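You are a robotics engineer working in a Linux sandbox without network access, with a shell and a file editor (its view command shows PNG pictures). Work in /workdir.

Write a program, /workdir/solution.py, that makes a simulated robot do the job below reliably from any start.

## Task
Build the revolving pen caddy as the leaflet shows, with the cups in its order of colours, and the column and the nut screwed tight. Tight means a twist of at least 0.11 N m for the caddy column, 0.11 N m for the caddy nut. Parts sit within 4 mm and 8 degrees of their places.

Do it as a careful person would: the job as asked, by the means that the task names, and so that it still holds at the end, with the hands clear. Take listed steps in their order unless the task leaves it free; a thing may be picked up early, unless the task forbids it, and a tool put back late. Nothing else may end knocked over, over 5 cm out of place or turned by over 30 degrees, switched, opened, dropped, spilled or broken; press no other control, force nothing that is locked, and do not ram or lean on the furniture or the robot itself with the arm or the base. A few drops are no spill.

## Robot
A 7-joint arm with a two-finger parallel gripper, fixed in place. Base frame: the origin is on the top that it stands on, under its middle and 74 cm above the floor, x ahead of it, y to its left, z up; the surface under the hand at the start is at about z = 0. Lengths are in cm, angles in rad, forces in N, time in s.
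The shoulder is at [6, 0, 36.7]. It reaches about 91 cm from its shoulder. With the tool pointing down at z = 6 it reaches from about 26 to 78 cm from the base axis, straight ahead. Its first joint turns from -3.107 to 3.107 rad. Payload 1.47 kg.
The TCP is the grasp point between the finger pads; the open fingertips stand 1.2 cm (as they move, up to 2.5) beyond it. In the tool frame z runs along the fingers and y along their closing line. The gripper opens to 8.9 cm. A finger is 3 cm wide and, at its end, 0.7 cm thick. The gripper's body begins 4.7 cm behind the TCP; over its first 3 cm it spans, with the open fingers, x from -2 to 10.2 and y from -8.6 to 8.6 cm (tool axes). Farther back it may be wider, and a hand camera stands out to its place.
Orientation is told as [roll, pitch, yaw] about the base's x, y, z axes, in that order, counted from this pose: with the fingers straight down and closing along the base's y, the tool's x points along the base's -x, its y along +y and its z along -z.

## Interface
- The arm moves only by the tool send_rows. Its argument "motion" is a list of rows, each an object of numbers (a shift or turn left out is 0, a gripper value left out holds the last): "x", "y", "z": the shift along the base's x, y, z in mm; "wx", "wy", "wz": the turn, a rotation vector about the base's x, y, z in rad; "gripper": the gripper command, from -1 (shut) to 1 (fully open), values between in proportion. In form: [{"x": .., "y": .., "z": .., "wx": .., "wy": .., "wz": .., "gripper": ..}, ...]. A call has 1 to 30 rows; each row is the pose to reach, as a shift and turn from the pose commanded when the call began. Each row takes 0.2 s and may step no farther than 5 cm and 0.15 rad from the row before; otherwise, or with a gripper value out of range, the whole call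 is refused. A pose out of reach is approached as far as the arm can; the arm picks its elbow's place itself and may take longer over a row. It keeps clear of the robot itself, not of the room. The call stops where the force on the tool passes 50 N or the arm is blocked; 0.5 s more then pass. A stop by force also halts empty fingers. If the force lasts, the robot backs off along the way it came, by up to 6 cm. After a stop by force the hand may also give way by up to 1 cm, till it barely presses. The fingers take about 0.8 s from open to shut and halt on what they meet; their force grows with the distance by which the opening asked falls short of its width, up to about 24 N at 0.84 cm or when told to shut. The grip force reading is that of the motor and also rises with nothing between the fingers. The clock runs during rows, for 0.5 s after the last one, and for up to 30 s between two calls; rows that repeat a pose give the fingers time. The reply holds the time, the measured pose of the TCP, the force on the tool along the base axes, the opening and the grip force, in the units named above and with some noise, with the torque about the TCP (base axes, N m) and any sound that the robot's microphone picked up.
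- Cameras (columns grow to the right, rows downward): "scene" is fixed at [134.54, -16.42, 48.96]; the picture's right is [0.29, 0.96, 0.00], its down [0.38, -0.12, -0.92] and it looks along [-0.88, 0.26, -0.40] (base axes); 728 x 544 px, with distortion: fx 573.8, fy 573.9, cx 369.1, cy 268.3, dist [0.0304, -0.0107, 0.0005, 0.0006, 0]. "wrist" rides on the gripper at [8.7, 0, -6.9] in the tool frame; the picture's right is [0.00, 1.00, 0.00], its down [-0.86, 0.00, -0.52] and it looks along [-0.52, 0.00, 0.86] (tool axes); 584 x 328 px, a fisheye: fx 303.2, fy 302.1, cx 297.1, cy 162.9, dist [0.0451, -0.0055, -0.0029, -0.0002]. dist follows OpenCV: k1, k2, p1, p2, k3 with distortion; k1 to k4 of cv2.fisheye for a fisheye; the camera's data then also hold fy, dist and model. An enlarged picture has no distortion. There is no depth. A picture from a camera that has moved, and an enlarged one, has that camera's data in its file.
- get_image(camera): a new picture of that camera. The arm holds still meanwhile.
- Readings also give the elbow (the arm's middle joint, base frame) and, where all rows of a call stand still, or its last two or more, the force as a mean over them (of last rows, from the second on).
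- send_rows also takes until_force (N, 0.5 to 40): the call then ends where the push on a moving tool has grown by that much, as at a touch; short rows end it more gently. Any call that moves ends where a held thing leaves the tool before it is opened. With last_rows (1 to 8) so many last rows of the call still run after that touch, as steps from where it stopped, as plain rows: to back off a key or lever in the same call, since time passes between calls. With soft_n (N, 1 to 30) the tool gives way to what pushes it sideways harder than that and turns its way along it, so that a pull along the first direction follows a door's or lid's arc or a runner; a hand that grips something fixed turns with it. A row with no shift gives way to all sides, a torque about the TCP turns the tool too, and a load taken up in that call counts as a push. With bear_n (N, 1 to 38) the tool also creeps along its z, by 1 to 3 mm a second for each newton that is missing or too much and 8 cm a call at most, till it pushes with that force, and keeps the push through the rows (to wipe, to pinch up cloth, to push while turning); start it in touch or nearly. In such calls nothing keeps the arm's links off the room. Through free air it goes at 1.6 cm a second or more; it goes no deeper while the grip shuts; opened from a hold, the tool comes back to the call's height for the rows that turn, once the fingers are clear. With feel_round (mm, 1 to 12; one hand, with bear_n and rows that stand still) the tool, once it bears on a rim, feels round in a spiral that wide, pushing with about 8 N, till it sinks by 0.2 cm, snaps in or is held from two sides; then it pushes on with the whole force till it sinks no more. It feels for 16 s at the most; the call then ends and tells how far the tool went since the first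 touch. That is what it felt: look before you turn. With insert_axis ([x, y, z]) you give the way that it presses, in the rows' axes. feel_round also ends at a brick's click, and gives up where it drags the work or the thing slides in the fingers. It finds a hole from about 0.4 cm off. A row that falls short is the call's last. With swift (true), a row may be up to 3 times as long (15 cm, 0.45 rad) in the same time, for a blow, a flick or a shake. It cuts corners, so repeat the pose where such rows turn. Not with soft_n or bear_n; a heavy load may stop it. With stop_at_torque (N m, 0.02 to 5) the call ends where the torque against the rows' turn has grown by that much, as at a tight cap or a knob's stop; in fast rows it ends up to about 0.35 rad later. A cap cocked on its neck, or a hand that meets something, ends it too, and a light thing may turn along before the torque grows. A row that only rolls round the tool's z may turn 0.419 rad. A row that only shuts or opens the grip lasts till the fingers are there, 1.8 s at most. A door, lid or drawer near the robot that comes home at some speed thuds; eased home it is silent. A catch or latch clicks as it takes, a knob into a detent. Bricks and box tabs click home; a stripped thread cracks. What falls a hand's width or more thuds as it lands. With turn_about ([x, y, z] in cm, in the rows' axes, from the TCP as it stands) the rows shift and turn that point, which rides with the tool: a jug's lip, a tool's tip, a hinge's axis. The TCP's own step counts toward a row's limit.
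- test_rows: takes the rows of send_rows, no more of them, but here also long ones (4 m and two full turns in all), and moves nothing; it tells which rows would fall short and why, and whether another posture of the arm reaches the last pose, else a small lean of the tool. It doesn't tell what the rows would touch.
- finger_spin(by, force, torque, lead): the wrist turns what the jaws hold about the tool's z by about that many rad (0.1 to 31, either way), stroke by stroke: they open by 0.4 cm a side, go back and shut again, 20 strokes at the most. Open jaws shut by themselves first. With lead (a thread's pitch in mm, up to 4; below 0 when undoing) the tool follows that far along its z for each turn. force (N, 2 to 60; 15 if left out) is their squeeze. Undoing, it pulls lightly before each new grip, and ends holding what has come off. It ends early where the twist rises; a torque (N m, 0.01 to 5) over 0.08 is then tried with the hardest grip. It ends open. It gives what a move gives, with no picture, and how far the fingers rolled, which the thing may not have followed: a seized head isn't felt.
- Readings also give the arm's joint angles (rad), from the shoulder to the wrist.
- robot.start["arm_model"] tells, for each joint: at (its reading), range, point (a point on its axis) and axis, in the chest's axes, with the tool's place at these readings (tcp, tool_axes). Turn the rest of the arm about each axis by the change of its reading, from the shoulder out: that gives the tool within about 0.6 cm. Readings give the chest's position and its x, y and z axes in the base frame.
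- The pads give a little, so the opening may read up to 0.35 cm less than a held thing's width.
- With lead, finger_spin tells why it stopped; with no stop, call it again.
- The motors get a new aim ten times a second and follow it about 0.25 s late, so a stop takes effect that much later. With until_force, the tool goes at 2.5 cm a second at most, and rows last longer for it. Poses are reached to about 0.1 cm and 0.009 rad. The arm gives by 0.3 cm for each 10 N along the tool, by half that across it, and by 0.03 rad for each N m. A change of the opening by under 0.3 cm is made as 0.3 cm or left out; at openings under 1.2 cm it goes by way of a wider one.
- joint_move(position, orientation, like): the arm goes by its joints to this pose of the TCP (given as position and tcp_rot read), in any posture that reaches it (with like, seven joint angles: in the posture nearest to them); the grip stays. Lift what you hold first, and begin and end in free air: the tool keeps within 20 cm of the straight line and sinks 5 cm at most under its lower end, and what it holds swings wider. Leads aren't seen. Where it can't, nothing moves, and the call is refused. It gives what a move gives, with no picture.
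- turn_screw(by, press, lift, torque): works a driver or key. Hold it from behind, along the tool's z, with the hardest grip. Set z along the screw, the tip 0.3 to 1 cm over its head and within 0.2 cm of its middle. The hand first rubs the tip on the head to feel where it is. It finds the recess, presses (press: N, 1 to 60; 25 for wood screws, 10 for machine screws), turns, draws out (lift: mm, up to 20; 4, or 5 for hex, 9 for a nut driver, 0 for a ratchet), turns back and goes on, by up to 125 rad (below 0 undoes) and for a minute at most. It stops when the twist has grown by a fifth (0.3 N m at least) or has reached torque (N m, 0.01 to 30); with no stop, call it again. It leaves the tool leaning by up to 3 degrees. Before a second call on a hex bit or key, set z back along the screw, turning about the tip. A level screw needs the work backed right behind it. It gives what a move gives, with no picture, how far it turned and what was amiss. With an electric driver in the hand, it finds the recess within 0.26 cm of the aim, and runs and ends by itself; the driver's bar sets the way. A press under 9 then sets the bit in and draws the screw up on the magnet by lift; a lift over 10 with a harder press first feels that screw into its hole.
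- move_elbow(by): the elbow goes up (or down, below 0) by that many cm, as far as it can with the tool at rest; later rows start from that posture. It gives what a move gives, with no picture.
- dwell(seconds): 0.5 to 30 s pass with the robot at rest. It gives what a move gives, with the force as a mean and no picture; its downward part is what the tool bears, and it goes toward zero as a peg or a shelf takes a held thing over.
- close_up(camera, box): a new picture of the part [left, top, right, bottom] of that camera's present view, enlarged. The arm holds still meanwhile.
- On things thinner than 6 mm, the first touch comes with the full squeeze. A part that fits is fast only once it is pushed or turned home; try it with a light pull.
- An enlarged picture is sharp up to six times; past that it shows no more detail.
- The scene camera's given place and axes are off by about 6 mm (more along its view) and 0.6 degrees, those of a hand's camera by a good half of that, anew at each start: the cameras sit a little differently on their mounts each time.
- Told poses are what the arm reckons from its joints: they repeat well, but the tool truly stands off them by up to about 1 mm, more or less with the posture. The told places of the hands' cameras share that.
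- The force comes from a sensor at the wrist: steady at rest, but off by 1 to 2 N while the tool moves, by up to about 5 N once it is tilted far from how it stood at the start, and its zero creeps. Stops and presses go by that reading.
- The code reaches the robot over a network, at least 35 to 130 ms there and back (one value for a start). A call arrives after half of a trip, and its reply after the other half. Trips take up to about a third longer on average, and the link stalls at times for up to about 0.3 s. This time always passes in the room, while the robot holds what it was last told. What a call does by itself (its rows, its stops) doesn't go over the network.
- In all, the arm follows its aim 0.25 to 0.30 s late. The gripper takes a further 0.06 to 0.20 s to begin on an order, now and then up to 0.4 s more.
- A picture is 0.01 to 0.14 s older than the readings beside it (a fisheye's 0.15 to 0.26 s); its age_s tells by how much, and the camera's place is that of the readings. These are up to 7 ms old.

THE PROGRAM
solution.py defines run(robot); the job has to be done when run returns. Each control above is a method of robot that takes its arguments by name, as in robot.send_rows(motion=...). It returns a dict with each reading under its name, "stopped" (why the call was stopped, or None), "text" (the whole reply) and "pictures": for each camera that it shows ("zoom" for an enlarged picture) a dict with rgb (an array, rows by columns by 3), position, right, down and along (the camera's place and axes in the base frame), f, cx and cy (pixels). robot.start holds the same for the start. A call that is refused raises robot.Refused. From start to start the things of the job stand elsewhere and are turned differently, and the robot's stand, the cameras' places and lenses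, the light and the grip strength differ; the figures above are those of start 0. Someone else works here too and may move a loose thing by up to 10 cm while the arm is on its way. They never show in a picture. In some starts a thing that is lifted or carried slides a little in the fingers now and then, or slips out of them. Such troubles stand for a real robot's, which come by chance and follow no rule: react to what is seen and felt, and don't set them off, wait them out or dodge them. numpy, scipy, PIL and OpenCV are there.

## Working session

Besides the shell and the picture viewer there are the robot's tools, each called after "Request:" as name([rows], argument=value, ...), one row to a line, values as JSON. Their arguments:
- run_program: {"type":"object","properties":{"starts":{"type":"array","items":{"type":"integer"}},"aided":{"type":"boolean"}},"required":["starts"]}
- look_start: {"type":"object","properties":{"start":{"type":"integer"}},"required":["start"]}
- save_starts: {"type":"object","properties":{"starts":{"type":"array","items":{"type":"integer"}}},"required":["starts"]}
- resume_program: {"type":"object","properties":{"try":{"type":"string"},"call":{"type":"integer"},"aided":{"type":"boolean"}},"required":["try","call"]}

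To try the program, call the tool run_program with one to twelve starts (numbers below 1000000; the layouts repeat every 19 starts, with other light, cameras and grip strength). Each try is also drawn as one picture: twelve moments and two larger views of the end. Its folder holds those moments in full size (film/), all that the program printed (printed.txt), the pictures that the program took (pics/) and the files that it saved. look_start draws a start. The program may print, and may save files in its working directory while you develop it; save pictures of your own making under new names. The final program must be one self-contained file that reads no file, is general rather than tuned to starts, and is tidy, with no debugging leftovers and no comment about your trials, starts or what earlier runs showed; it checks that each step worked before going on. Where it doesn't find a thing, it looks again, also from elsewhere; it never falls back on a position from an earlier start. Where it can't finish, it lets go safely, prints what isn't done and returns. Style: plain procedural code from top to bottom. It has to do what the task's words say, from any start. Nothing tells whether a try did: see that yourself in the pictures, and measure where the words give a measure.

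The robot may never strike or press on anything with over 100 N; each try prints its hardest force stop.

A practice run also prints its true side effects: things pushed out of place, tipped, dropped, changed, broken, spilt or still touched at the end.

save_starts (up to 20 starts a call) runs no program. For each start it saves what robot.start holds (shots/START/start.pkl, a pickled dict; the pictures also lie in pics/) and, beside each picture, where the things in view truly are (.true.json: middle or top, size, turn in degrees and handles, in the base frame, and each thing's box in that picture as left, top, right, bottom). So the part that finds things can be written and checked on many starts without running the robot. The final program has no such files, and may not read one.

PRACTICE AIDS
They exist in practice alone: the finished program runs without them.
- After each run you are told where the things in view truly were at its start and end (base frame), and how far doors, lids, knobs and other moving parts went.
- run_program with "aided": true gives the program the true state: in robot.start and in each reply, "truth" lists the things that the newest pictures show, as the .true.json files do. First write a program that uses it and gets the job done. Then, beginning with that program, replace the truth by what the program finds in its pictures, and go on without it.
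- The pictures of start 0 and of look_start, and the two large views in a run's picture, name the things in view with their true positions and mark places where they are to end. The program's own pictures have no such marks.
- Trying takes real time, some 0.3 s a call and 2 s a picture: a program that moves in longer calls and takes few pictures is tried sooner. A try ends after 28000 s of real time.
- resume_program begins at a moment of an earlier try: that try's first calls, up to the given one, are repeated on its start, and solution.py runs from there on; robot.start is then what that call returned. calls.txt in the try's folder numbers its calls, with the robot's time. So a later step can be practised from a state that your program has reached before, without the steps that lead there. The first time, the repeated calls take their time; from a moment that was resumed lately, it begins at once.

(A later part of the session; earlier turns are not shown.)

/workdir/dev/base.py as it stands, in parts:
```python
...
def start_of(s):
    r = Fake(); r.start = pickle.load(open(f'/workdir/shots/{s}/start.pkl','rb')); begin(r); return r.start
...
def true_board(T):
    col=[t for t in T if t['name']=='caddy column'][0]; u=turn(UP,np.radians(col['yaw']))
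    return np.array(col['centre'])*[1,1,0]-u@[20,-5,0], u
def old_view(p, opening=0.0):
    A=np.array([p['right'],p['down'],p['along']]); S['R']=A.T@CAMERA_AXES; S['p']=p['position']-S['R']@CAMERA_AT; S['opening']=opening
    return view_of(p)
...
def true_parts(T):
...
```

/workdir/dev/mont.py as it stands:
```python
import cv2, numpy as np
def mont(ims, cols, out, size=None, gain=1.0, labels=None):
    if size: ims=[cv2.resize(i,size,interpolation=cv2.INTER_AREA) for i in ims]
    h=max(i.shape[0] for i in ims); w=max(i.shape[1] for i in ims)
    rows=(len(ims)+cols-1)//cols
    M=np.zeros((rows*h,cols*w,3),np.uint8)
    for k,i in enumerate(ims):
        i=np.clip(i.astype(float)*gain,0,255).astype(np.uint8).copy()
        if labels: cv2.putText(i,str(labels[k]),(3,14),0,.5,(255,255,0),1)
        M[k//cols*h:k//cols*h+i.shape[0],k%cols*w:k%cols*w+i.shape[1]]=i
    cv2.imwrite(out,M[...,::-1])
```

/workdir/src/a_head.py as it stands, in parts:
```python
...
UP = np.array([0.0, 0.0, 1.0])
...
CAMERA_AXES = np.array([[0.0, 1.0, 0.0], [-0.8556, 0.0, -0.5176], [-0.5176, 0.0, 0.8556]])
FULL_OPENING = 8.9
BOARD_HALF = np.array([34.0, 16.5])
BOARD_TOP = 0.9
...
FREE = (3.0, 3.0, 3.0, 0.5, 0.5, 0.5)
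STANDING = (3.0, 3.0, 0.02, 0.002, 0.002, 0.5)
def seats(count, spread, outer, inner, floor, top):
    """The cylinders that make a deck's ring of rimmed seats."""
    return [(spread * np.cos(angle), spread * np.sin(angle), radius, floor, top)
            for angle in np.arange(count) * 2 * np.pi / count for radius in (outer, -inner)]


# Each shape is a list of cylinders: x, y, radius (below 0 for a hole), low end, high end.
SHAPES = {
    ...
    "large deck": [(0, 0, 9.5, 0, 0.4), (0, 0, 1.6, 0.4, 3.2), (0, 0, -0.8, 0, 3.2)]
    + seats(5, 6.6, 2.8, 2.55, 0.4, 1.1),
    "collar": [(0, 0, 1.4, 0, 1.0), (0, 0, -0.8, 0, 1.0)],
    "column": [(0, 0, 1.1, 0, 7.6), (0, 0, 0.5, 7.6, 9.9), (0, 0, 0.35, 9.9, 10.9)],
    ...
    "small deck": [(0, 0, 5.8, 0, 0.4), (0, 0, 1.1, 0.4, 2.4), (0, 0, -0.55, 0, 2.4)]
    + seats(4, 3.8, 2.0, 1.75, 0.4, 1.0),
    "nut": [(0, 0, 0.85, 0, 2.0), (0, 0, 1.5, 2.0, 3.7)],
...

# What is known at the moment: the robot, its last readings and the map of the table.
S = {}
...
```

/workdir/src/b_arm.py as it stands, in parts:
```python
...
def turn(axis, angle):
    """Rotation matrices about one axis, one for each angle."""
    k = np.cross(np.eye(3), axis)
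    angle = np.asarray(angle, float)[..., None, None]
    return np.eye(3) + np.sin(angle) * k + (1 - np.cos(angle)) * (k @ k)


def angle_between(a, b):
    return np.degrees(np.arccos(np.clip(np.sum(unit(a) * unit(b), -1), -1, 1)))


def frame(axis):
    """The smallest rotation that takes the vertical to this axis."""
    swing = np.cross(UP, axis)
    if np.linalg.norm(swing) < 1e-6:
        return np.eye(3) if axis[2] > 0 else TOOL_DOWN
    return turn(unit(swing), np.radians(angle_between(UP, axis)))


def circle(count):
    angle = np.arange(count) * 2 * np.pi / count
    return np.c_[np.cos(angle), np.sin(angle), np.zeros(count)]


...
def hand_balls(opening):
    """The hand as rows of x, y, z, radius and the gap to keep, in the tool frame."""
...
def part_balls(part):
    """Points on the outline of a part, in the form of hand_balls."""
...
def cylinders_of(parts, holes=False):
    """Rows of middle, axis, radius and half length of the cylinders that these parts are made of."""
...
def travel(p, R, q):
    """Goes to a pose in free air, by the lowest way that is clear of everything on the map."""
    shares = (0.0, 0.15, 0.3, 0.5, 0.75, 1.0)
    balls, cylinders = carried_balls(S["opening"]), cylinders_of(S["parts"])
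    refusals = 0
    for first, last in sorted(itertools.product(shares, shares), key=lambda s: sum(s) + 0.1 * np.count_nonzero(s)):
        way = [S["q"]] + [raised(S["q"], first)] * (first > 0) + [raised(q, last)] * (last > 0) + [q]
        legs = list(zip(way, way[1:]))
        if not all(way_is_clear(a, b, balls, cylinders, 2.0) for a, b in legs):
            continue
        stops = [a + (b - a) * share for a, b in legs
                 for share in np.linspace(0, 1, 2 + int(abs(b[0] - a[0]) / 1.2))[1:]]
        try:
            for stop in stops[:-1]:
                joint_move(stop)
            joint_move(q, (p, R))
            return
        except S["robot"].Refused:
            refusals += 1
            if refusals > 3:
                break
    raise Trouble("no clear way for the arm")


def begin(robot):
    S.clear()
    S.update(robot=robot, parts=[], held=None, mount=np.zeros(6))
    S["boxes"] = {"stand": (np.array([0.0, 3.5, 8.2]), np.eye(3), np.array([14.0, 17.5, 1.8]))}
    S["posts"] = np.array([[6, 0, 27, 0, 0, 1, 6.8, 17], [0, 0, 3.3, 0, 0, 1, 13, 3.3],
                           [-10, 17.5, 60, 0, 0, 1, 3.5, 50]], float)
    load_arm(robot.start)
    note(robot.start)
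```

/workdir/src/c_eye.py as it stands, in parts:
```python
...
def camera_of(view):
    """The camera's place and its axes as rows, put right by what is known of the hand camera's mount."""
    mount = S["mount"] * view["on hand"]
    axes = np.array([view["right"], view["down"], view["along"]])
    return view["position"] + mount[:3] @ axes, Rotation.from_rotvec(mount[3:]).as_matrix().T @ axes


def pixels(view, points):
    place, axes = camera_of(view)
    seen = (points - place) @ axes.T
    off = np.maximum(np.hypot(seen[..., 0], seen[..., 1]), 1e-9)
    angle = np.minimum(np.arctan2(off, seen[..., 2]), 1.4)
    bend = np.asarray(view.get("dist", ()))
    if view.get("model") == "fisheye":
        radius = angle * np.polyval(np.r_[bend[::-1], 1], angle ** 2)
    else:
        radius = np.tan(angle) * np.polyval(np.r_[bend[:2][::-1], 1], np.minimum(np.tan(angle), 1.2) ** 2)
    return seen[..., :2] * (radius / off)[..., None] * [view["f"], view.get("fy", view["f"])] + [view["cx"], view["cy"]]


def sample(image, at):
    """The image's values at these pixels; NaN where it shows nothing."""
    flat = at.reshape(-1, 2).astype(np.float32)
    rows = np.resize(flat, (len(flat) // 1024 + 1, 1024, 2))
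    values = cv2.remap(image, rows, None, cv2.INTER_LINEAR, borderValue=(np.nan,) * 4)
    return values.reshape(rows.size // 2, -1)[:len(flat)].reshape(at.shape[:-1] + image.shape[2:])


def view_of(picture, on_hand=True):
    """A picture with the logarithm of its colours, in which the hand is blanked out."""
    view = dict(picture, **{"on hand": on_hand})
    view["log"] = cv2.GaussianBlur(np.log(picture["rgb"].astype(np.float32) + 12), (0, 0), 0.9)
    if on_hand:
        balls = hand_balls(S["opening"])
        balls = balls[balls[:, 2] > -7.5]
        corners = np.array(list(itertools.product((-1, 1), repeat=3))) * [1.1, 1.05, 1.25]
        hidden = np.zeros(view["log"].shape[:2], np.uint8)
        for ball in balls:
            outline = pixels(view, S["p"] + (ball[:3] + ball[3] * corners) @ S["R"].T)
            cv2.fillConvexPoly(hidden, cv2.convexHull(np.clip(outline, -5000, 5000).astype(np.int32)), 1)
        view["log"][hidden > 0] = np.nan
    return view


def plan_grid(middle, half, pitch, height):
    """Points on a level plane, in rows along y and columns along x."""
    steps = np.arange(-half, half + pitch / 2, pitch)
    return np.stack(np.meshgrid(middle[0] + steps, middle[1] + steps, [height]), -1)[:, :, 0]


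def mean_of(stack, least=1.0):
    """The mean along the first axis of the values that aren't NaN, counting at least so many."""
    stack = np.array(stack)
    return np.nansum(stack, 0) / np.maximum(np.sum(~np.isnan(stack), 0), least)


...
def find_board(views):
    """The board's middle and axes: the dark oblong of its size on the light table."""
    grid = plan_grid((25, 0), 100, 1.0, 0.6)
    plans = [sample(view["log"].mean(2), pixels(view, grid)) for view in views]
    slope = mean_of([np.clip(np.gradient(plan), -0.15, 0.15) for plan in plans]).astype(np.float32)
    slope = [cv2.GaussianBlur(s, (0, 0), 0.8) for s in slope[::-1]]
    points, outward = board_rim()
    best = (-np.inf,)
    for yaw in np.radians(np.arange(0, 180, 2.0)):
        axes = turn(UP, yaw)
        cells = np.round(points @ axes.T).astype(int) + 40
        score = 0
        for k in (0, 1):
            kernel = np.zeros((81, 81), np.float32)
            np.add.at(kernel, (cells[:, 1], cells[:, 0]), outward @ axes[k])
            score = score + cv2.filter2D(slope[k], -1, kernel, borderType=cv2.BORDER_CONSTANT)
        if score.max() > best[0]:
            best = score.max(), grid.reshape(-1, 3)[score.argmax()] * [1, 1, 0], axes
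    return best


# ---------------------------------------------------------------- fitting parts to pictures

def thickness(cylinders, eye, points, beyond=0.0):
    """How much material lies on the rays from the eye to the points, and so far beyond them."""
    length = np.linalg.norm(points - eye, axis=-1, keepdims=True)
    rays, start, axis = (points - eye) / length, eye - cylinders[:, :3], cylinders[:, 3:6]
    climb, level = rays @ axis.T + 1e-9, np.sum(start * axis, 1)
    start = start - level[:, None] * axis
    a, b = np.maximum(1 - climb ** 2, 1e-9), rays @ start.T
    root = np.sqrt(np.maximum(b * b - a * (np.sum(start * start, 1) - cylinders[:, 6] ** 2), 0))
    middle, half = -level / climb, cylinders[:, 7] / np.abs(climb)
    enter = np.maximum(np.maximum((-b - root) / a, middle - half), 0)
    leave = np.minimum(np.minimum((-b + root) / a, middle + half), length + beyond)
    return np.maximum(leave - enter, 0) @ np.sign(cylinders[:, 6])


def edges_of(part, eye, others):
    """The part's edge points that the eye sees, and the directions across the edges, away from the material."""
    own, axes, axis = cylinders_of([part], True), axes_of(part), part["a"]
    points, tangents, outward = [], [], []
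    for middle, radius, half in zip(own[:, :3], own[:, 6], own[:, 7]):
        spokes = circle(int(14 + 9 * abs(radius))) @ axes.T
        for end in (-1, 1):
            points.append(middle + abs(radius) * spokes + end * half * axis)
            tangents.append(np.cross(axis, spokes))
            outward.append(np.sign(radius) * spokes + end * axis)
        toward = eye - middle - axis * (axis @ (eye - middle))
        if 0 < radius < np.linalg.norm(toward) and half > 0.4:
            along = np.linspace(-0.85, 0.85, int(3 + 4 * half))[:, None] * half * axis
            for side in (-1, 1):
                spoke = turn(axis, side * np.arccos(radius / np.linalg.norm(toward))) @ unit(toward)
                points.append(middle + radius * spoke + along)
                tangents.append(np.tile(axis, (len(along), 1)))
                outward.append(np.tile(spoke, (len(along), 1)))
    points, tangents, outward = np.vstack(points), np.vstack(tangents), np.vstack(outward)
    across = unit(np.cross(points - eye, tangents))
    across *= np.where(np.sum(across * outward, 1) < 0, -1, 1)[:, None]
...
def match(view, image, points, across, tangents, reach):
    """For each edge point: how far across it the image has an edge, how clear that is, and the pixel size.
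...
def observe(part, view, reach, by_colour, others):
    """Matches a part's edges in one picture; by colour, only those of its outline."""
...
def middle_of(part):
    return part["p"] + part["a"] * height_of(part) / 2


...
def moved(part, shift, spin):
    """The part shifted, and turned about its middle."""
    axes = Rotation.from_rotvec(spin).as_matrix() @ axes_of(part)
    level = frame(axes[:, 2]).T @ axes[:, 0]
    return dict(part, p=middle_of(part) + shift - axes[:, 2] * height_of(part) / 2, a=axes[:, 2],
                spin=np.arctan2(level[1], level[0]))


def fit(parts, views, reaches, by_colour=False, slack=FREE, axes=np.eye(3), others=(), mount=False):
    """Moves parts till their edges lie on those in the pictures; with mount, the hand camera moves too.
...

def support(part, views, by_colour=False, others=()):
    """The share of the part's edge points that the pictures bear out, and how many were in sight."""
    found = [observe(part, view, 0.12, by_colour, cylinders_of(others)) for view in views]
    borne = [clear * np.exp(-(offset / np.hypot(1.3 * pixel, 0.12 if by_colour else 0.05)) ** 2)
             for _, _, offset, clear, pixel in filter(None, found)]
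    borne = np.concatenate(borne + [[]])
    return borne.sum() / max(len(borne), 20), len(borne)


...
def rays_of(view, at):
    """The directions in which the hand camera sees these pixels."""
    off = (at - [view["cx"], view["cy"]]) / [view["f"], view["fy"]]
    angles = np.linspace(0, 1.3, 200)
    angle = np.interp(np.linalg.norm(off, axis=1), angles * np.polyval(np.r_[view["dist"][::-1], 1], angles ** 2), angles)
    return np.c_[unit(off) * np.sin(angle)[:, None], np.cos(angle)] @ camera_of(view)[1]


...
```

View /workdir/dev/a.png

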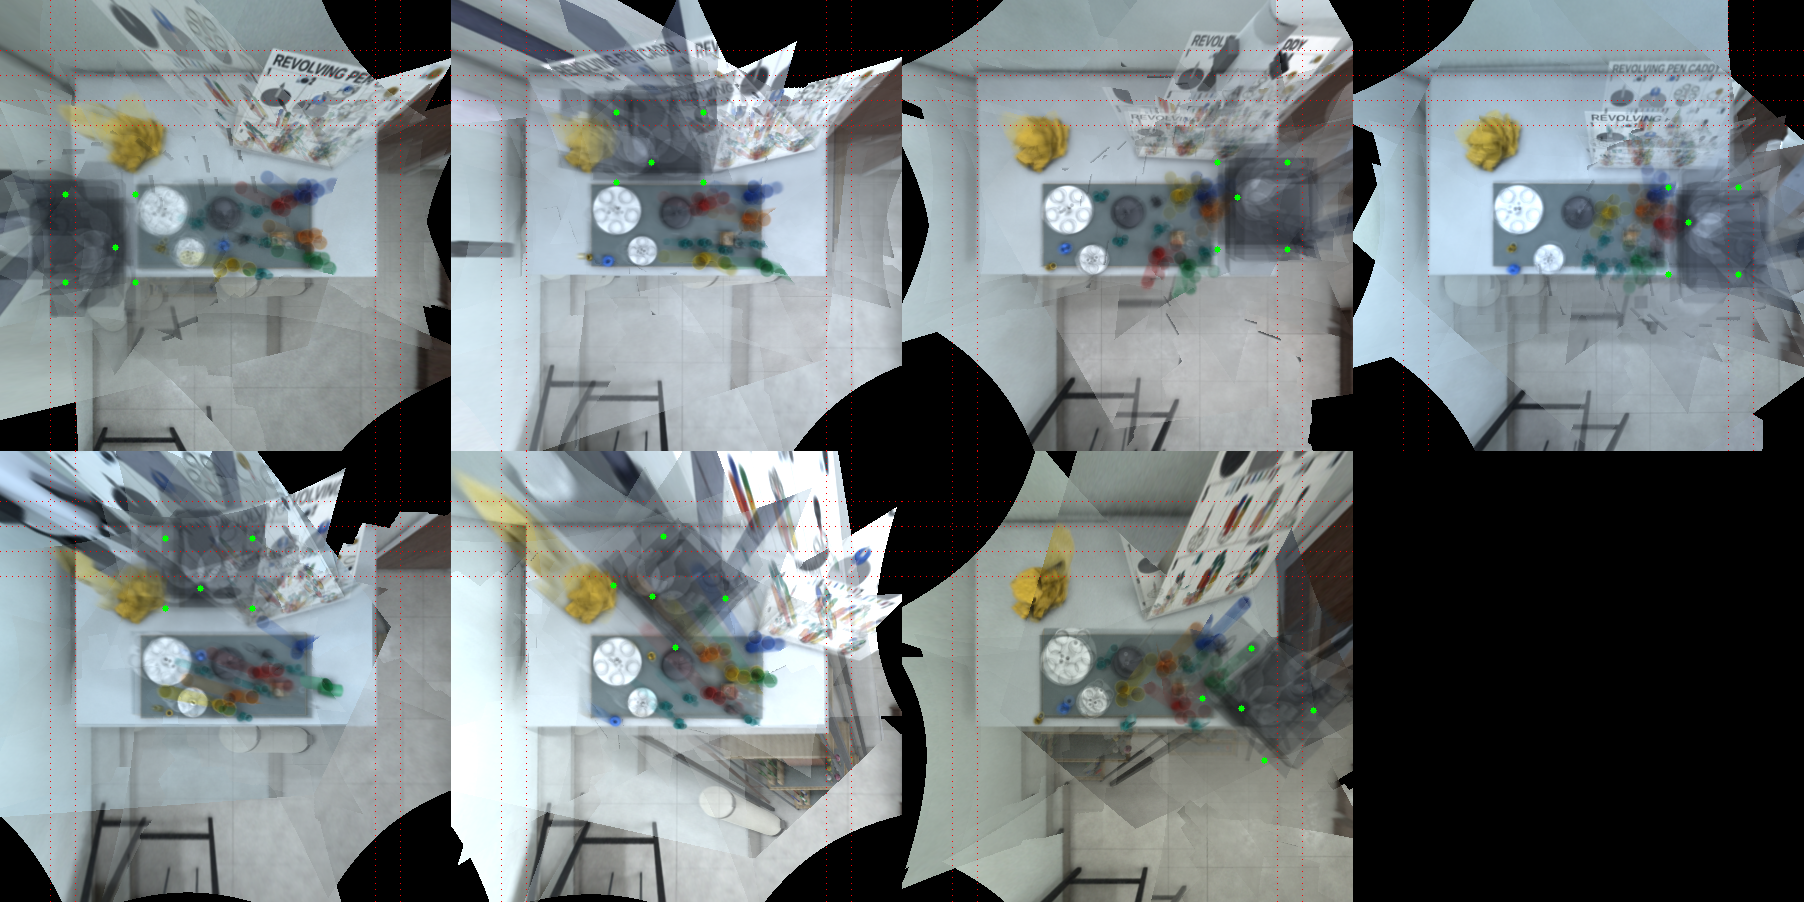

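```bash
cd /workdir
python - <<'E'
h=open('/workdir/src/a_head.py').read()
h=h.replace('''# What is known''','''# Hue in degrees, its tolerance and the saturation at which a colour begins, against the board's colour.
COLOURS = {"red": (1, 12, 0.45), "orange": (26, 13, 0.5), "yellow": (49, 11, 0.5), "brass": (45, 12, 0.25),
           "wood": (30, 14, 0.15), "green": (142, 24, 0.18), "teal": (181, 17, 0.18), "blue": (225, 26, 0.2)}
CUP_ORDER = ("blue", "green", "yellow", "red", "orange")

# What is known''')
open('/workdir/src/a_head.py','w').write(h)
c=open('/workdir/src/c_eye.py').read()
old=c[c.index('def view_of'):c.index('def plan_grid')]
new='''def covered(view, bodies):
    """The pixels behind which these convex bodies lie, each given by its corners."""
    mask = np.zeros(view["rgb"].shape[:2], np.uint8)
    for corners in bodies:
        outline = np.clip(pixels(view, corners), -5000, 5000).round().astype(np.int32)
        cv2.fillConvexPoly(mask, cv2.convexHull(outline), 1)
    return mask > 0


def corners_of(cylinders, margin):
    ends = np.array([-1, 1])[:, None, None] * UP
    return [c[:3] + ((c[6] + margin) * circle(20) + (c[7] + margin) * ends).reshape(-1, 3) @ frame(c[3:6]).T
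            for c in cylinders]


def view_of(picture):
    """A picture of the hand camera with the logarithm of its colours, in which the robot is blanked out."""
    view = dict(picture)
    view["log"] = cv2.GaussianBlur(np.log(picture["rgb"].astype(np.float32) + 12), (0, 0), 0.9)
    hand = [S["p"] + (ball[:3] + ball[3] * CUBE * [1.1, 1.05, 1.25]) @ S["R"].T
            for ball in hand_balls(S["opening"]) if ball[2] > -7.5]
    view["log"][covered(view, hand)] = np.nan
    return view


'''
c=c.replace(old,new).replace('''    mount = S["mount"] * view["on hand"]
    axes = np.array([view["right"], view["down"], view["along"]])
    return view["position"] + mount[:3] @ axes, Rotation.from_rotvec(mount[3:]).as_matrix().T @ axes''','''    axes = np.array([view["right"], view["down"], view["along"]])
    return view["position"] + S["mount"][:3] @ axes, Rotation.from_rotvec(S["mount"][3:]).as_matrix().T @ axes''')
old=c[c.index('    bend = np.asarray'):c.index('def sample')]
new='''    radius = fisheye(view, angle) if view.get("model") == "fisheye" else np.tan(angle)
    return seen[..., :2] * (radius / off)[..., None] * [view["f"], view.get("fy", view["f"])] + [view["cx"], view["cy"]]


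def fisheye(view, angle):
    return angle * np.polyval(np.r_[view["dist"][::-1], 1], angle ** 2)


'''
c=c.replace(old,new).replace('angles * np.polyval(np.r_[view["dist"][::-1], 1], angles ** 2), angles)','fisheye(view, angles), angles)')
old=c[c.index('def plan_grid'):c.index('def mean_of')]
c=c.replace(old,'''def plan_grid(half, pitch, height):
    """Points on a level plane, in rows along y and columns along x."""
    x, y = (np.arange(-h, h + pitch / 2, pitch) for h in half)
    return np.stack(np.meshgrid(x, y, [height]), -1)[:, :, 0]


''')
c=c.replace('grid = plan_grid((25, 0), 100, 1.0, 0.6)','grid = plan_grid((70, 90), 1.0, 0.6) + [30, 0, 0]')
c=c.replace('''            best = score.max(), grid.reshape(-1, 3)[score.argmax()] * [1, 1, 0], axes
    return best
''','''            best = score.max(), grid.reshape(-1, 3)[score.argmax()] * [1, 1, 0], axes
    _, middle, axes = best
    for reach in (2.0, 1.2, 0.8):
        rim, away, rows = middle + points @ axes.T, outward @ axes.T, []
        for view in views:
            darkness = -4 * view["log"].mean(2)
            offset, clear, _ = match(view, darkness, rim, away, np.cross(UP, away), reach)
            weight = np.nan_to_num(clear / (1 + (2 * offset / reach) ** 2))
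            rows.append(weight[:, None] * np.c_[away[:, :2], np.cross(rim - middle, away)[:, 2], offset])
        rows = np.vstack(rows)
        x, y, yaw = np.linalg.lstsq(rows[:, :3], rows[:, 3], rcond=None)[0]
        middle, axes = middle + [x, y, 0], turn(UP, yaw) @ axes
    S["boxes"]["board"] = middle, axes, np.r_[BOARD_HALF, BOARD_TOP]
    return best[0]


def off_board(points):
    """How far outside the board's rim these points lie; below 0 inside."""
    middle, axes, _ = S["boxes"]["board"]
    return (np.abs((points - middle) @ axes)[..., :2] - BOARD_HALF).max(-1)


def board_colour(view):
    """The board's colour in this picture, or in the last one that showed enough of it."""
    middle, axes, _ = S["boxes"]["board"]
    points = middle + plan_grid(BOARD_HALF - 1, 1.0, BOARD_TOP).reshape(-1, 3) @ axes.T
    colours = sample(view["log"], pixels(view, points))
    shown = ~np.isnan(colours[:, 0])
    colours = colours[shown][thickness(cylinders_of(S["parts"] + S["built"]), camera_of(view)[0], points[shown]) == 0]
    if len(colours) > 25:
        S["board colour"] = np.median(colours, 0)
    return S["board colour"]


def colour_map(view, colour):
    """How surely each pixel has this colour, from 0 to 1."""
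    if "light" not in view:
        tint = view["log"] - board_colour(view)
        view["light"], view["tint"] = tint.mean(2), tint @ np.complex64(np.exp(2j * np.pi * np.arange(3) / 3))
    if colour not in view:
        light, strength = view["light"], np.abs(view["tint"])
        grey = np.clip((0.3 - strength) / 0.1, 0, 1)
        if colour == "white":
            share = grey * (light - 0.12) / 0.3
        elif colour == "dark":
            share = grey * (4 * np.minimum((view["tint"] * np.exp(1j)).real, 0.05) - light - 0.17) / 0.3
        else:
            hue, tolerance, least = COLOURS[colour]
            miss = np.abs(np.angle(view["tint"] * np.exp(-1j * np.radians(hue)), True))
            share = np.clip((strength - least) / (0.15 + least / 2), 0, 1) * np.clip(3 - 3 * miss / tolerance, 0, 1)
        view[colour] = np.clip(share, 0, 1).astype(np.float32)
    return view[colour]
''')
c+='''

# ---------------------------------------------------------------- finding parts

def spots(shape, colour, views, known):
    """Places where a thing of this colour and about this size may be, the likeliest first."""
    middle, axes, half = S["boxes"]["stand"]
    hidden = corners_of(cylinders_of(known), 0.35) + [middle + (half + 0.5) * CUBE]
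    maps = [np.where(covered(view, hidden), np.float32(np.nan), colour_map(view, colour)) for view in views]
    inner, outer = SPOT_SIZES[shape]
    apart = np.linalg.norm(plan_grid((outer + 2, outer + 2), 0.5, 0), axis=2)
    core, halo = np.float32(apart <= inner), np.float32(np.abs(apart - outer - 1) <= 1)
    middle, axes, _ = S["boxes"]["board"]
    found = []
    for height in (1.7, 4.0, 7.0, 11.0, 17.0)[:5 if S["built"] else 2]:
        grid = middle + plan_grid(BOARD_HALF + 24, 0.5, height) @ axes.T
        for view in views:
            if height not in view:
                view[height] = pixels(view, grid).astype(np.float32)
        plan = np.float32(mean_of([sample(m, view[height]) for m, view in zip(maps, views)], min(2, len(views))))
        score = cv2.filter2D(plan, -1, core / core.sum() - halo / halo.sum()) - 0.004 * height
        peaks = (score == cv2.dilate(score, core.astype(np.uint8))) & (score > 0.15)
        found += zip(score[peaks], grid[peaks])
    places = []
    for _, place in sorted(found, key=lambda f: -f[0]):
        if all(np.linalg.norm((place - other)[:2]) > inner + 1 for other in places):
            places.append(place)
    return places


def lowest(part):
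    return part_balls(part)[:, 2].min()


def guesses(shape, colour, place):
    """The ways in which a part may rest at this place."""
    axes = [UP] if shape in ("foot", "large deck", "small deck") else [UP, -UP, *circle(8)]
    parts = [moved(dict(shape=shape, colour=colour, p=place, a=axis), 0, (0, 0, 0)) for axis in axes]
    parts = [dict(part, p=part["p"] + place - middle_of(part)) for part in parts]
    if place[2] < 5:
        floor = BOARD_TOP * np.clip(0.5 - off_board(place) / 3, 0, 1)
        parts = [dict(part, p=part["p"] + (floor - lowest(part)) * UP) for part in parts]
    return parts


def best_spin(part, views, others=()):
    """The deck turned so that its seats lie on those in the pictures."""
    count = SEATS[part["shape"]][0]
    turned = [dict(part, spin=spin) for spin in np.arange(0, 2 * np.pi / count, 0.06)]
    return max(turned, key=lambda deck: support(deck, views, others=others, loose=0.15)[0])


def settle(part, views, others):
    """The part fitted from a rough pose, and how well the pictures bear it out."""
    slack = STANDING if part["shape"] == "foot" else FREE
    part, = fit([part], views, (1.6, 1.2, 0.8, 0.5, 0.3), True, slack, others=others)
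    if part["shape"] in SEATS:
        part = best_spin(part, views, others)
    part, = fit([part], views, (0.3, 0.2, 0.12), False, slack, others=others)
    return part, (support(part, views, True, others)[0] + support(part, views, False, others)[0]) / 2


def find(shape, colour, views, known, tries=4):
    """The best match for a part in these pictures and its score."""
    best = None, 0.0
    for place in spots(shape, colour, views, known)[:tries]:
        showing = [view for view in views if not np.isnan(sample(view["log"], pixels(view, place))[0])]
        showing = sorted(showing, key=lambda view: np.linalg.norm(view["position"] - place) / view["f"])[:4]
        near = [other for other in known if np.linalg.norm(other["p"] - place) < 22]
        for guess in guesses(shape, colour, place):
            part, score = settle(guess, showing, near)
            if score > best[1] and lowest(part) > -0.8:
                best = part, score
        if best[1] > 0.55:
            break
    return best
'''
c=c.replace('def support(part, views, by_colour=False, others=()):','def support(part, views, by_colour=False, others=(), loose=0.05):')
c=c.replace('observe(part, view, 0.12, by_colour, cylinders_of(others))','observe(part, view, 0.1 + loose, by_colour, cylinders_of(others))').replace('0.12 if by_colour else 0.05','loose + 0.07 * by_colour')
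open('/workdir/src/c_eye.py','w').write(c)
h=open('/workdir/src/a_head.py').read()
h=h.replace('FULL_OPENING =','CUBE = np.array(list(itertools.product((-1.0, 1.0), repeat=3)))\nFULL_OPENING =')
h=h.replace('''# Each shape is''','''# For each deck: its seats' count, their distance from the axis, their rims' radii, floor and top.
SEATS = {"large deck": (5, 6.6, 2.8, 2.55, 0.4, 1.1), "small deck": (4, 3.8, 2.0, 1.75, 0.4, 1.0)}

# Each shape is''').replace('''
    + seats(5, 6.6, 2.8, 2.55, 0.4, 1.1)''','''
    + seats(*SEATS["large deck"])''').replace('seats(4, 3.8, 2.0, 1.75, 0.4, 1.0)','seats(*SEATS["small deck"])')
h=h.replace('''# Hue in''','''# Seen from above, each shape fills a disc of the first radius and fits into one of the second.
SPOT_SIZES = {"foot": (5.5, 6.5), "ring": (2, 2.5), "large deck": (8.5, 10), "collar": (1.5, 2), "column": (1, 3),
              "cup": (2, 5.5), "small deck": (5, 6), "nut": (1, 2.5), "pot": (1.5, 2.5), "block": (2, 3.5)}

# Hue in''')
open('/workdir/src/a_head.py','w').write(h)
b=open('/workdir/src/b_arm.py').read()
b=b.replace('parts=[], held=None','parts=[], built=[], held=None').replace('cylinders_of(S["parts"])','cylinders_of(S["parts"] + S["built"])')
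open('/workdir/src/b_arm.py','w').write(b)
E
cat > dev/t9.py <<'E'
exec(open('dev/base.py').read())
KIT=[('cup',c) for c in CUP_ORDER]+[('pot','teal')]*4+[('ring','blue'),('collar','brass'),('large deck','white'),('small deck','white'),('foot','dark'),('nut','dark')]
for s in map(int,sys.argv[1:]):
    start_of(s); L=pickle.load(open(f'runs/008_start{s}/log.pkl','rb'))
    T=sum([l[2] for l in L[::-1]],[]); m,u=true_board(T); P=true_parts(T)
    V=[old_view(p) for t,p,_ in L if t!='scene']; t=time.time()
    sc=find_board(V[1:4]); mid,A,_=S['boxes']['board']; print(s,'board',sc,(mid-m)[:2],np.degrees(np.arcsin(np.cross(u[:,0],A[:,0])[2])).round(2))
    V=V[1:4]+V[5:9]
    for sh,col in KIT:
        part,score=find(sh,col,V,S['parts'])
        if part is None: print(sh,col,'NONE'); continue
        S['parts'].append(part)
        q=min([p for p in P if (p['shape'],p['colour'])==(sh,col)],key=lambda p:np.linalg.norm(p['c']-middle_of(part)))
        e=np.linalg.norm(middle_of(part)-q['c']); ti=angle_between(part['a'],UP)
        print('  %s %s %.2f e%.1f t%.0f/%.0f%s'%(sh,col[:2],score,e,ti,q['tilt'],' <<<' if e>1 or abs(ti-q['tilt'])>15 else ''),end=';')
    print('\n  block',spots('block','wood',V,S['parts'])[:2], [p['c'] for p in P if p['shape']=='column'][:1],time.time()-t)
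E
python dev/t9.py 0 4 6 7 10 13 17 18
```

```text
0 board 10.026575 [-0.85 -0.4 ] 0.52
  cup bl 0.68 e0.7 t2/0;  cup gr 0.60 e0.9 t3/0;  cup ye 0.56 e1.0 t177/0 <<<;  cup re 0.60 e0.7 t2/0;  cup or 0.66 e1.1 t3/0 <<<;  pot te 0.62 e0.8 t23/21;  pot te 0.68 e0.7 t3/0;  pot te 0.64 e0.9 t3/0;  pot te 0.65 e0.8 t3/0;  ring bl 0.80 e1.1 t177/0 <<<;  collar br 0.80 e1.1 t2/0 <<<;  large deck wh 0.64 e1.3 t0/0 <<<;  small deck wh 0.67 e1.2 t0/0 <<<;  foot da 0.40 e0.7 t0/0;  nut da 0.61 e1.0 t96/90 <<<;
  block [array([69.61,  3.91,  1.7 ]), array([21.52, 48.85,  4.  ])] [array([70. ,  3.5,  6.8])] 9.328896284103394
4 board 12.472895 [ 0.44 -0.2 ] -0.39
  cup bl 0.63 e0.8 t2/0;  cup gr 0.48 e1.0 t3/0;  cup ye 0.59 e1.1 t177/0 <<<;  cup re 0.53 e0.8 t2/0;  cup or 0.56 e0.8 t2/0;  pot te 0.60 e0.9 t4/0;  pot te 0.60 e0.8 t4/0;  pot te 0.64 e0.7 t13/0;  pot te 0.56 e1.0 t5/0;  ring bl 0.73 e1.1 t179/0 <<<;  collar br 0.60 e79.6 t70/35 <<<;  large deck wh 0.60 e0.6 t0/0;  small deck wh 0.63 e0.8 t0/0;  foot da 0.44 e0.1 t0/0;  nut da 0.41 e0.7 t94/90;
  block [array([36.07, 29.27,  1.7 ]), array([-8.3 , 48.08,  1.7 ])] [array([36.5, 30. ,  6.8])] 11.942091703414917
6 board 11.227753 [ 0.79 -0.26] -0.67
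  cup bl 0.53 e0.3 t2/0;  cup gr 0.42 e1.0 t1/0 <<<;  cup ye 0.49 e0.7 t4/0;  cup re 0.48 e0.9 t0/0;  cup or 0.52 e0.7 t177/0 <<<;  pot te 0.64 e0.8 t5/0;  pot te 0.54 e0.7 t5/0;  pot te 0.53 e0.9 t5/0;  pot te 0.51 e1.2 t5/0 <<<;  ring bl 0.66 e0.7 t179/0 <<<;  collar br 0.52 e0.9 t18/0 <<<;  large deck wh 0.51 e0.5 t0/0;  small deck wh 0.53 e0.6 t1/0;  foot da 0.61 e0.4 t0/0;  nut da 0.58 e0.6 t93/90;
  block [array([30.74, 16.01,  1.7 ]), array([ 29.12, -17.01,   4.  ])] [array([30. , 16.5,  6.8])] 19.139859199523926
7 board 10.772433 [-0.14 -0.46] 0.11
  cup bl 0.59 e0.1 t3/0;  cup gr 0.52 e0.1 t3/0;  cup ye 0.49 e0.7 t4/0;  cup re 0.43 e0.4 t176/0 <<<;  cup or 0.50 e0.4 t2/0;  pot te 0.61 e0.3 t83/90;  pot te 0.57 e1.1 t5/0 <<<;  pot te 0.51 e0.2 t5/0;  pot te 0.48 e0.6 t4/0;  ring bl 0.52 e0.5 t2/0;  collar br 0.62 e0.5 t52/0 <<<;  large deck wh 0.46 e0.6 t1/0;  small deck wh 0.48 e0.7 t2/0;  foot da 0.41 e0.3 t0/0;  nut da 0.40 e1.4 t77/90 <<<;
  block [array([35.82, 29.55,  1.7 ]), array([-9.21, 48.96,  4.  ])] [array([36.5, 30. ,  6.8])] 17.237869024276733
10 board 11.91471 [-0.07 -0.11] -0.47
  cup bl 0.51 e0.7 t2/0;  cup gr 0.56 e0.9 t3/0;  cup ye 0.63 e0.5 t177/0 <<<;  cup re 0.57 e0.7 t4/0;  cup or 0.44 e0.7 t3/0;  pot te 0.56 e0.2 t177/90 <<<;  pot te 0.56 e0.6 t4/0;  pot te 0.60 e0.7 t6/0;  pot te 0.53 e0.3 t6/0;  ring bl 0.70 e0.3 t175/0 <<<;  collar br 0.60 e0.7 t144/27 <<<;  large deck wh 0.60 e0.3 t1/0;  small deck wh 0.61 e0.2 t2/0;  foot da 0.61 e0.1 t0/0;  nut da 0.43 e1.1 t123/90 <<<;
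  block [array([30.39, 16.23,  1.7 ]), array([ 78.65, -14.87,   1.7 ])] [array([30. , 16.5,  6.8])] 13.49297022819519
13 board 9.9290285 [ 0.91 -0.45] -0.25
  cup bl 0.59 e1.1 t1/0 <<<;  cup gr 0.55 e1.3 t175/0 <<<;  cup ye 0.43 e1.3 t1/0 <<<;  cup re 0.17 e24.3 t134/90 <<<;  cup or 0.25 e1.5 t42/0 <<<;  pot te 0.51 e1.1 t5/0 <<<;  pot te 0.39 e1.5 t3/0 <<<;  pot te 0.39 e0.8 t93/90;pot teal NONE
  ring bl 0.44 e1.7 t177/0 <<<;  collar br 0.52 e89.5 t115/0 <<<;large deck white NONE
  small deck wh 0.21 e81.8 t6/0 <<<;  foot da 0.37 e0.7 t0/0;  nut da 0.36 e1.4 t73/90 <<<;
  block [array([36.5 , 29.03,  1.7 ]), array([-2.83, 67.7 ,  4.  ])] [array([36.5, 30. ,  6.8])] 17.836523056030273
17 board 11.4801655 [-0.21 -0.19] -0.17
  cup bl 0.64 e0.5 t2/0;  cup gr 0.56 e0.5 t177/0 <<<;  cup ye 0.60 e0.8 t1/0;  cup re 0.64 e0.6 t2/0;  cup or 0.66 e0.6 t1/0;  pot te 0.63 e0.8 t1/0;  pot te 0.54 e0.2 t172/0 <<<;  pot te 0.54 e0.4 t4/0;  pot te 0.54 e0.5 t2/0;  ring bl 0.69 e0.5 t160/18 <<<;  collar br 0.64 e0.5 t5/0;  large deck wh 0.59 e0.4 t0/0;  small deck wh 0.54 e0.3 t0/0;  foot da 0.54 e0.4 t0/0;  nut da 0.52 e0.2 t89/90;
  block [array([30.31,  5.87,  1.7 ])] [array([30. ,  6.5,  6.8])] 13.889416694641113
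18 board 9.259937 [ 1.02 -0.97] 0.08
  cup bl 0.48 e1.0 t3/0 <<<;  cup gr 0.52 e1.1 t3/0 <<<;  cup ye 0.44 e1.1 t1/0 <<<;  cup re 0.20 e57.6 t96/90 <<<;  cup or 0.50 e1.0 t1/0 <<<;  pot te 0.56 e1.0 t3/0 <<<;  pot te 0.44 e1.2 t8/0 <<<;  pot te 0.39 e1.2 t5/0 <<<;  pot te 0.34 e1.8 t86/0 <<<;  ring bl 0.29 e60.3 t97/0 <<<;  collar br 0.35 e1.3 t90/31 <<<;  large deck wh 0.41 e1.0 t0/0;small deck white NONE
  foot da 0.37 e0.8 t0/0;  nut da 0.68 e1.2 t99/99 <<<;
  block [array([36.5 , 29.54,  1.7 ]), array([-8.04, 53.48,  1.7 ])] [array([36.5, 30. ,  6.8])] 18.915910720825195
```

```bash
cd /workdir && wc -l runs/006_start1/calls.txt; ls runs/006_start1/pics | wc -l; head -30 runs/006_start1/calls.txt | tr '\n' ';'; python - <<'E'
import pickle
L=pickle.load(open('/workdir/runs/006_start1/log.pkl','rb'))
r=L['hold0']; print({k:(v if k not in('pictures','truth') else '..') for k,v in r.items()})
print({k:v for k,v in r['pictures']['zoom'].items() if k!='rgb'})
E
cat runs/006_start1/solution.py | tail -70; cat runs/006_start1/printed.txt | cut -c1-420 | head -30
```

```text
64 runs/006_start1/calls.txt
24
1 3.1 s joint_move;2 4.9 s send_rows;3 6.0 s send_rows;4 7.0 s send_rows;5 8.2 s send_rows;6 10.0 s send_rows;7 12.0 s send_rows;8 13.8 s joint_move;9 15.3 s send_rows;10 16.3 s send_rows;11 16.4 s close_up;12 20.3 s send_rows;13 21.9 s send_rows;14 23.8 s send_rows;15 23.9 s close_up;16 25.7 s joint_move;17 27.5 s send_rows;18 28.6 s send_rows;19 29.6 s send_rows;20 30.8 s send_rows;21 32.6 s send_rows;22 34.4 s send_rows;23 36.2 s joint_move;24 37.6 s send_rows;25 38.7 s send_rows;26 38.8 s close_up;27 42.0 s send_rows;28 43.1 s send_rows;29 44.9 s send_rows;30 45.0 s close_up;{'stopped': None, 'text': '1.34 times; it has an f, cx and cy of its own', '1.34 times; it has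 an f, cx and cy of its own': '', 'truth': '..', 'pictures': '..'}
{'position': array([40.3 , 10.08, 19.07]), 'right': array([ 1.6e-03, -1.0e+00,  5.0e-04]), 'down': array([-0.8553, -0.0011,  0.5182]), 'along': array([-0.5182, -0.0013, -0.8553]), 'f': 407.8, 'cx': 294.1, 'cy': 201.0, 'age_s': 0.25}
    S['at'] = np.array(m['at']); S['lim'] = np.array(m['range'])
    S['pt'] = np.array(m['point']) + c; S['ax'] = np.array(m['axis']); S['ax'] /= np.linalg.norm(S['ax'], axis=1)[:, None]
    S['tcp'] = np.array(m['tcp']) + c; S['tR'] = Rot.from_matrix(np.array(m['tool_axes']).T).as_matrix()
def fk(q):
    q = np.atleast_2d(q); n = len(q)
    R = np.tile(np.eye(3), (n, 1, 1)); t = np.zeros((n, 3)); P = []; A = []
    for i in range(7):
        p = R @ S['pt'][i] + t; P.append(p); A.append(R @ S['ax'][i])
        R = R @ turn(S['ax'][i], q[:, i] - S['at'][i]); t = p - R @ S['pt'][i]
    return R @ S['tcp'] + t, R @ S['tR'], np.stack(P, 1), np.stack(A, 1)
def ik(p, R):
    p = np.atleast_2d(p); R = R.reshape(-1, 3, 3); n = len(p)
    w = p - 24.7 * R[:, :, 2]
    q = np.tile([0, 0., 0, 1.9, 0, 1.2, 0], (n, 1)); q[:, 0] = np.arctan2(w[:, 1], w[:, 0] - 6)
    _, Rq, _, _ = fk(q)
    q[:, 6] = np.arctan2(np.sum(R[:, :, 0] * Rq[:, :, 1], 1), np.sum(R[:, :, 0] * Rq[:, :, 0], 1))
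    free = np.array([1, 1, 0, 1, 1, 1, 1.])
    for it in range(40):
        pq, Rq, P, A = fk(q)
        e = np.c_[p - pq, 25 * Rot.from_matrix(R @ Rq.transpose(0, 2, 1)).as_rotvec()]
        J = np.concatenate([np.cross(A, pq[:, None] - P), 25 * A], 2).transpose(0, 2, 1) * free
        d = (J.transpose(0, 2, 1) @ np.linalg.solve(J @ J.transpose(0, 2, 1) + 4 * np.eye(6), e[..., None]))[..., 0]
        q += d / np.maximum(1, np.abs(d).max(1) / .4)[:, None]
        q[:, 6] = (q[:, 6] + np.pi) % (2 * np.pi) - np.pi
        q[:, :6] = np.clip(q[:, :6], S['lim'][:6, 0], S['lim'][:6, 1])
    return q, np.linalg.norm(e, axis=1)
def jm(p, R):
    q, e = ik(np.array(p, float), R)
    r = note(S['robot'].joint_move(position=[float(x) for x in p], orientation=[float(x) for x in rpy_of(R)], like=[float(x) for x in q[0]]))
    print('jm', r['clock'], q[0].round(2), e.round(2), r['joint angles'], r['stopped']); return r
def tip(w): return 5.5 * np.sqrt(1 - ((w / 2 - .95) / 5.5) ** 2) - 3.04
def brief(tag, r):
    t = [l for l in r['text'].split('\n') if not l.startswith(('elbow', 'chest', 'joint angles', 'truth', 'tcp_rot', 'joints allow'))]
    print(tag, ' | '.join(t)[:700]); return r
def exact(p, R):
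    move(p, R); move(p, R)
def grab(c, ztip, w, yaw, hi=24):
    jm([c[0], c[1], hi], down(yaw))
    p = [c[0], c[1], ztip + tip(w)]
    move([c[0], c[1], p[2] + 3], down(yaw), grip=w + 1.6); exact([c[0], c[1], p[2] + 1], down(yaw))
    brief('down', move(p, down(yaw), until_force=6))
    brief('shut', move(grip=0, hold=0))
    brief('up', move([c[0], c[1], hi]))
def put(c, z0, z1, w, yaw, hi=24, release=True):
    jm([c[0], c[1], hi], down(yaw))
    exact([c[0], c[1], z0], down(yaw))
    keep('hold%d' % len(S.get('log', {})), zoom_at(S['p'] - [0, 0, 3], 100))
    brief('ins', move([c[0], c[1], z1], down(yaw), step=.5, until_force=6))
    if release: let(c, w, hi)
def let(c, w, hi):
    brief('open', move(grip=w + 1.2, hold=0))
    move([c[0], c[1], hi])
    r = zoom_at([c[0], c[1], 8], 80); keep('after%d' % len(S['log']), r)
    print([(t['name'], t['centre'], t['yaw'], t['tilt']) for t in r['truth'] if np.hypot(t['centre'][0] - c[0], t['centre'][1] - c[1]) < 8])
def run(robot):
    S['robot'] = robot; note(robot.start); load_arm(robot.start)
    T = lambda n: np.array(truth(n)[0]['centre'])
    F = T('caddy foot'); Y = np.pi
    try:
        grab(T('bearing ring'), 1.1, 4.2, Y); put(F, 9.5 + tip(4.2) + .3, 4.3, 4.2, Y)
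        grab(T('large deck'), 2.1, 3, Y); put(F, 9.5 + tip(3) + 1.3, 5, 3, Y)
        grab(T('brass collar'), 1.1, 2.8, Y); put(F, 9.5 + tip(2.8) + .3, 7, 2.8, Y)
        grab(T('caddy column'), 6, 2.2, Y + np.pi / 2); put(F, 9.5 + tip(2.2) + 4.8, 13, 2.2, Y, release=False)
        for k in range(3):
            r = brief('spin', note(robot.finger_spin(by=20, force=15, torque=0.16, lead=1.0)))
            print([(t['name'], t['centre'], t['yaw'], t['tilt']) for t in robot.get_image(camera='scene')['truth'] if np.hypot(t['centre'][0] - F[0], t['centre'][1] - F[1]) < 8])
            if 'twist' in r['text']: break
        let(F, 2.2, 28)
    finally:
        dump()
jm 3.1 [-0.3   0.15  0.    2.12  0.    0.87 -0.3 ] [0.] [-0.251, 0.152, -0.054, 2.119, 0.009, 0.874, -0.309] None
down clock: 8.2 | position: [52.07, -14.35, 3.39] | contact_force: [-0.1, -0.1, -0.2] | wrist_torque: [0.01, 0.0, 0.0] | grip_width: 5.8 | finger_force: 0.1
shut clock: 10.0 | position: [52.08, -14.35, 3.4] | contact_force: [-0.2, -0.2, 0.1] | mean force: [-0.09, -0.14, 0.1] | wrist_torque: [0.0, -0.03, 0.0] | grip_width: 4.17 | finger_force: 27.6
up clock: 12.0 | position: [52.14, -14.47, 24.07] | contact_force: [0.2, -0.6, -0.3] | wrist_torque: [0.07, 0.03, 0.0] | grip_width: 4.17 | finger_force: 27.2
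jm 13.8 [ 0.37 -0.58  0.    2.83  0.    0.9   0.37] [0.] [0.36, -0.585, 0.016, 2.831, 0.012, 0.897, 0.363] None
ins clock: 20.3 | position: [31.54, 9.93, 4.95] | contact_force: [0.3, -0.2, -0.3] | wrist_torque: [0.01, 0.06, 0.0] | grip_width: 4.12 | finger_force: 26.6 | stopped in row 17: the force on the tool changed by as much as was asked; the commanded pose now lies on the row's line, as far along as the tool got
open clock: 21.9 | position: [31.54, 9.93, 4.95] | contact_force: [0.0, -0.2, -0.4] | mean force: [0.07, -0.17, -0.1] | wrist_torque: [0.02, 0.02, 0.0] | grip_width: 5.43 | finger_force: 0.0
[('bearing ring', [31.5, 9.9, 3.1], -100.0, 0), ('caddy foot', [31.5, 10.0, 5.0], 90.0, 0)]
jm 25.7 [-0.5  -0.56  0.    2.81  0.    0.89 -0.5 ] [0.] [-0.503, -0.565, -0.007, 2.819, 0.002, 0.883, -0.511] None
down clock: 30.8 | position: [30.47, -13.52, 4.54] | contact_force: [0.3, -0.4, 0.1] | wrist_torque: [0.06, 0.05, 0.01] | grip_width: 4.65 | finger_force: 0.0
shut clock: 32.6 | position: [30.48, -13.51, 4.54] | contact_force: [0.5, 0.3, 0.4] | mean force: [0.11, -0.31, 0.55] | wrist_torque: [-0.04, 0.07, 0.01] | grip_width: 3.19 | finger_force: 28.2
up clock: 34.4 | position: [30.5, -13.37, 23.95] | contact_force: [0.2, -0.3, -2.0] | wrist_torque: [0.04, 0.02, 0.0] | grip_width: 3.19 | finger_force: 28.0
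jm 36.2 [ 0.37 -0.58  0.    2.83  0.    0.9   0.37] [0.] [0.361, -0.585, 0.012, 2.829, 0.009, 0.895, 0.361] None
ins clock: 42.0 | position: [31.54, 10.0, 7.67] | contact_force: [0.7, -0.2, -1.9] | wrist_torque: [0.02, 0.11, 0.0] | grip_width: 3.19 | finger_force: 28.5 | stopped in row 13: the force on the tool changed by as much as was asked; the commanded pose now lies on the row's line, as far along as the tool got
open clock: 43.1 | position: [31.54, 10.0, 7.67] | contact_force: [0.3, 0.0, 0.0] | mean force: [0.48, -0.27, -0.52] | wrist_torque: [0.0, 0.06, 0.0] | grip_width: 4.17 | finger_force: 0.1
[('bearing ring', [31.5, 9.9, 3.1], -100.0, 0), ('large deck', [31.6, 10.0, 5.3], 88.0, 0), ('caddy foot', [31.5, 10.0, 5.0], 90.0, 0)]
jm 47.6 [-0.46  0.25  0.    1.98  0.    0.91 -0.46] [0.] [-0.435, 0.25, -0.017, 1.988, 0.003, 0.902, -0.452] None
down clock: 53.5 | position: [52.56, -22.72, 3.53] | contact_force: [0.2, -0.3, 0.0] | wrist_torque: [0.03, 0.03, 0.0] | grip_width: 4.45 | finger_force: 0.0
shut clock: 54.8 | position: [52.5, -22.8, 3.53] | contact_force: [-0.1, -0.3, 0.2] | mean force: [0.28, -0.25, 0.13] | wrist_torque: [0.06, 0.05, 0.0] | grip_width: 2.77 | finger_force: 27.6
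up clock: 56.8 | position: [52.53, -22.78, 24.02] | contact_force: [0.1, -0.1, -0.6] | wrist_torque: [0.0, 0.03, 0.01] | grip_width: 2.77 | finger_force: 27.7
jm 58.6 [ 0.37 -0.58  0.    2.83  0.    0.9   0.37] [0.] [0.363, -0.586, 0.007, 2.833, 0.012, 0.895, 0.358] None
ins clock: 63.3 | position: [31.52, 9.97, 9.5] | contact_force: [0.4, 0.2, -0.4] | wrist_torque: [-0.03, 0.08, 0.01] | grip_width: 2.77 | finger_force: 27.5 | stopped in row 8: the force on the tool changed by as much as was asked; the commanded pose now lies on the row's line, as far along as the tool got
open clock: 64.3 | position: [31.52, 9.98, 9.5] | contact_force: [0.2, -0.1, 0.0] | mean force: [0.22, -0.04, -0.01] | wrist_torque: [0.01, 0.05, 0.01] | grip_width: 3.95 | finger_force: 0.1
[('bearing ring', [31.5, 9.9, 3.1], -100.0, 0), ('large deck', [31.6, 10.0, 5.3], 88.0, 0), ('brass collar', [31.5, 10.0, 7.4], 39.0, 0), ('caddy foot', [31.5, 10.0, 5.0], 90.0, 0)]
jm 68.5 [ 0.7   0.09  0.    2.19  0.    0.85 -0.87] [0.] [0.649, 0.098, 0.052, 2.192, -0.003, 0.855, -0.869] None
down clock: 73.4 | position: [41.45, 29.95, 8.39] | contact_force: [0.4, -0.3, -0.1] | wrist_torque: [0.04, 0.07, 0.0] | grip_width: 3.95 | finger_force: 0.0
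shut clock: 74.9 | position: [41.45, 29.95, 8.4] | contact_force: [0.1, -0.2, 0.3] | mean force: [0.27, -0.16, 0.21] | wrist_torque: [0.01, 0.02, 0.01] | grip_width: 2.21 | finger_force: 28.1
up clock: 76.5 | position: [41.51, 30.0, 23.96] | contact_force: [-0.1, 0.1, -0.6] | wrist_torque: [-0.02, -0.02, 0.01] | grip_width: 2.21 | finger_force: 27.4
jm 78.7 [ 0.37 -0.58  0.    2.83  0.    0.9   0.37] [0.] [0.34, -0.583, 0.033, 2.829, 0.026, 0.897, 0.347] None
ins clock: 82.6 | position: [31.45, 10.05, 15.53] | contact_force: [-1.3, 3.0, -1.3] | wrist_torque: [0.06, 0.08, 0.0] | grip_width: 2.21 | finger_force: 27.6 | stopped in row 5: the force on the tool changed by as much as was asked; the commanded pose now lies on the row's line, as far along as the tool got
```

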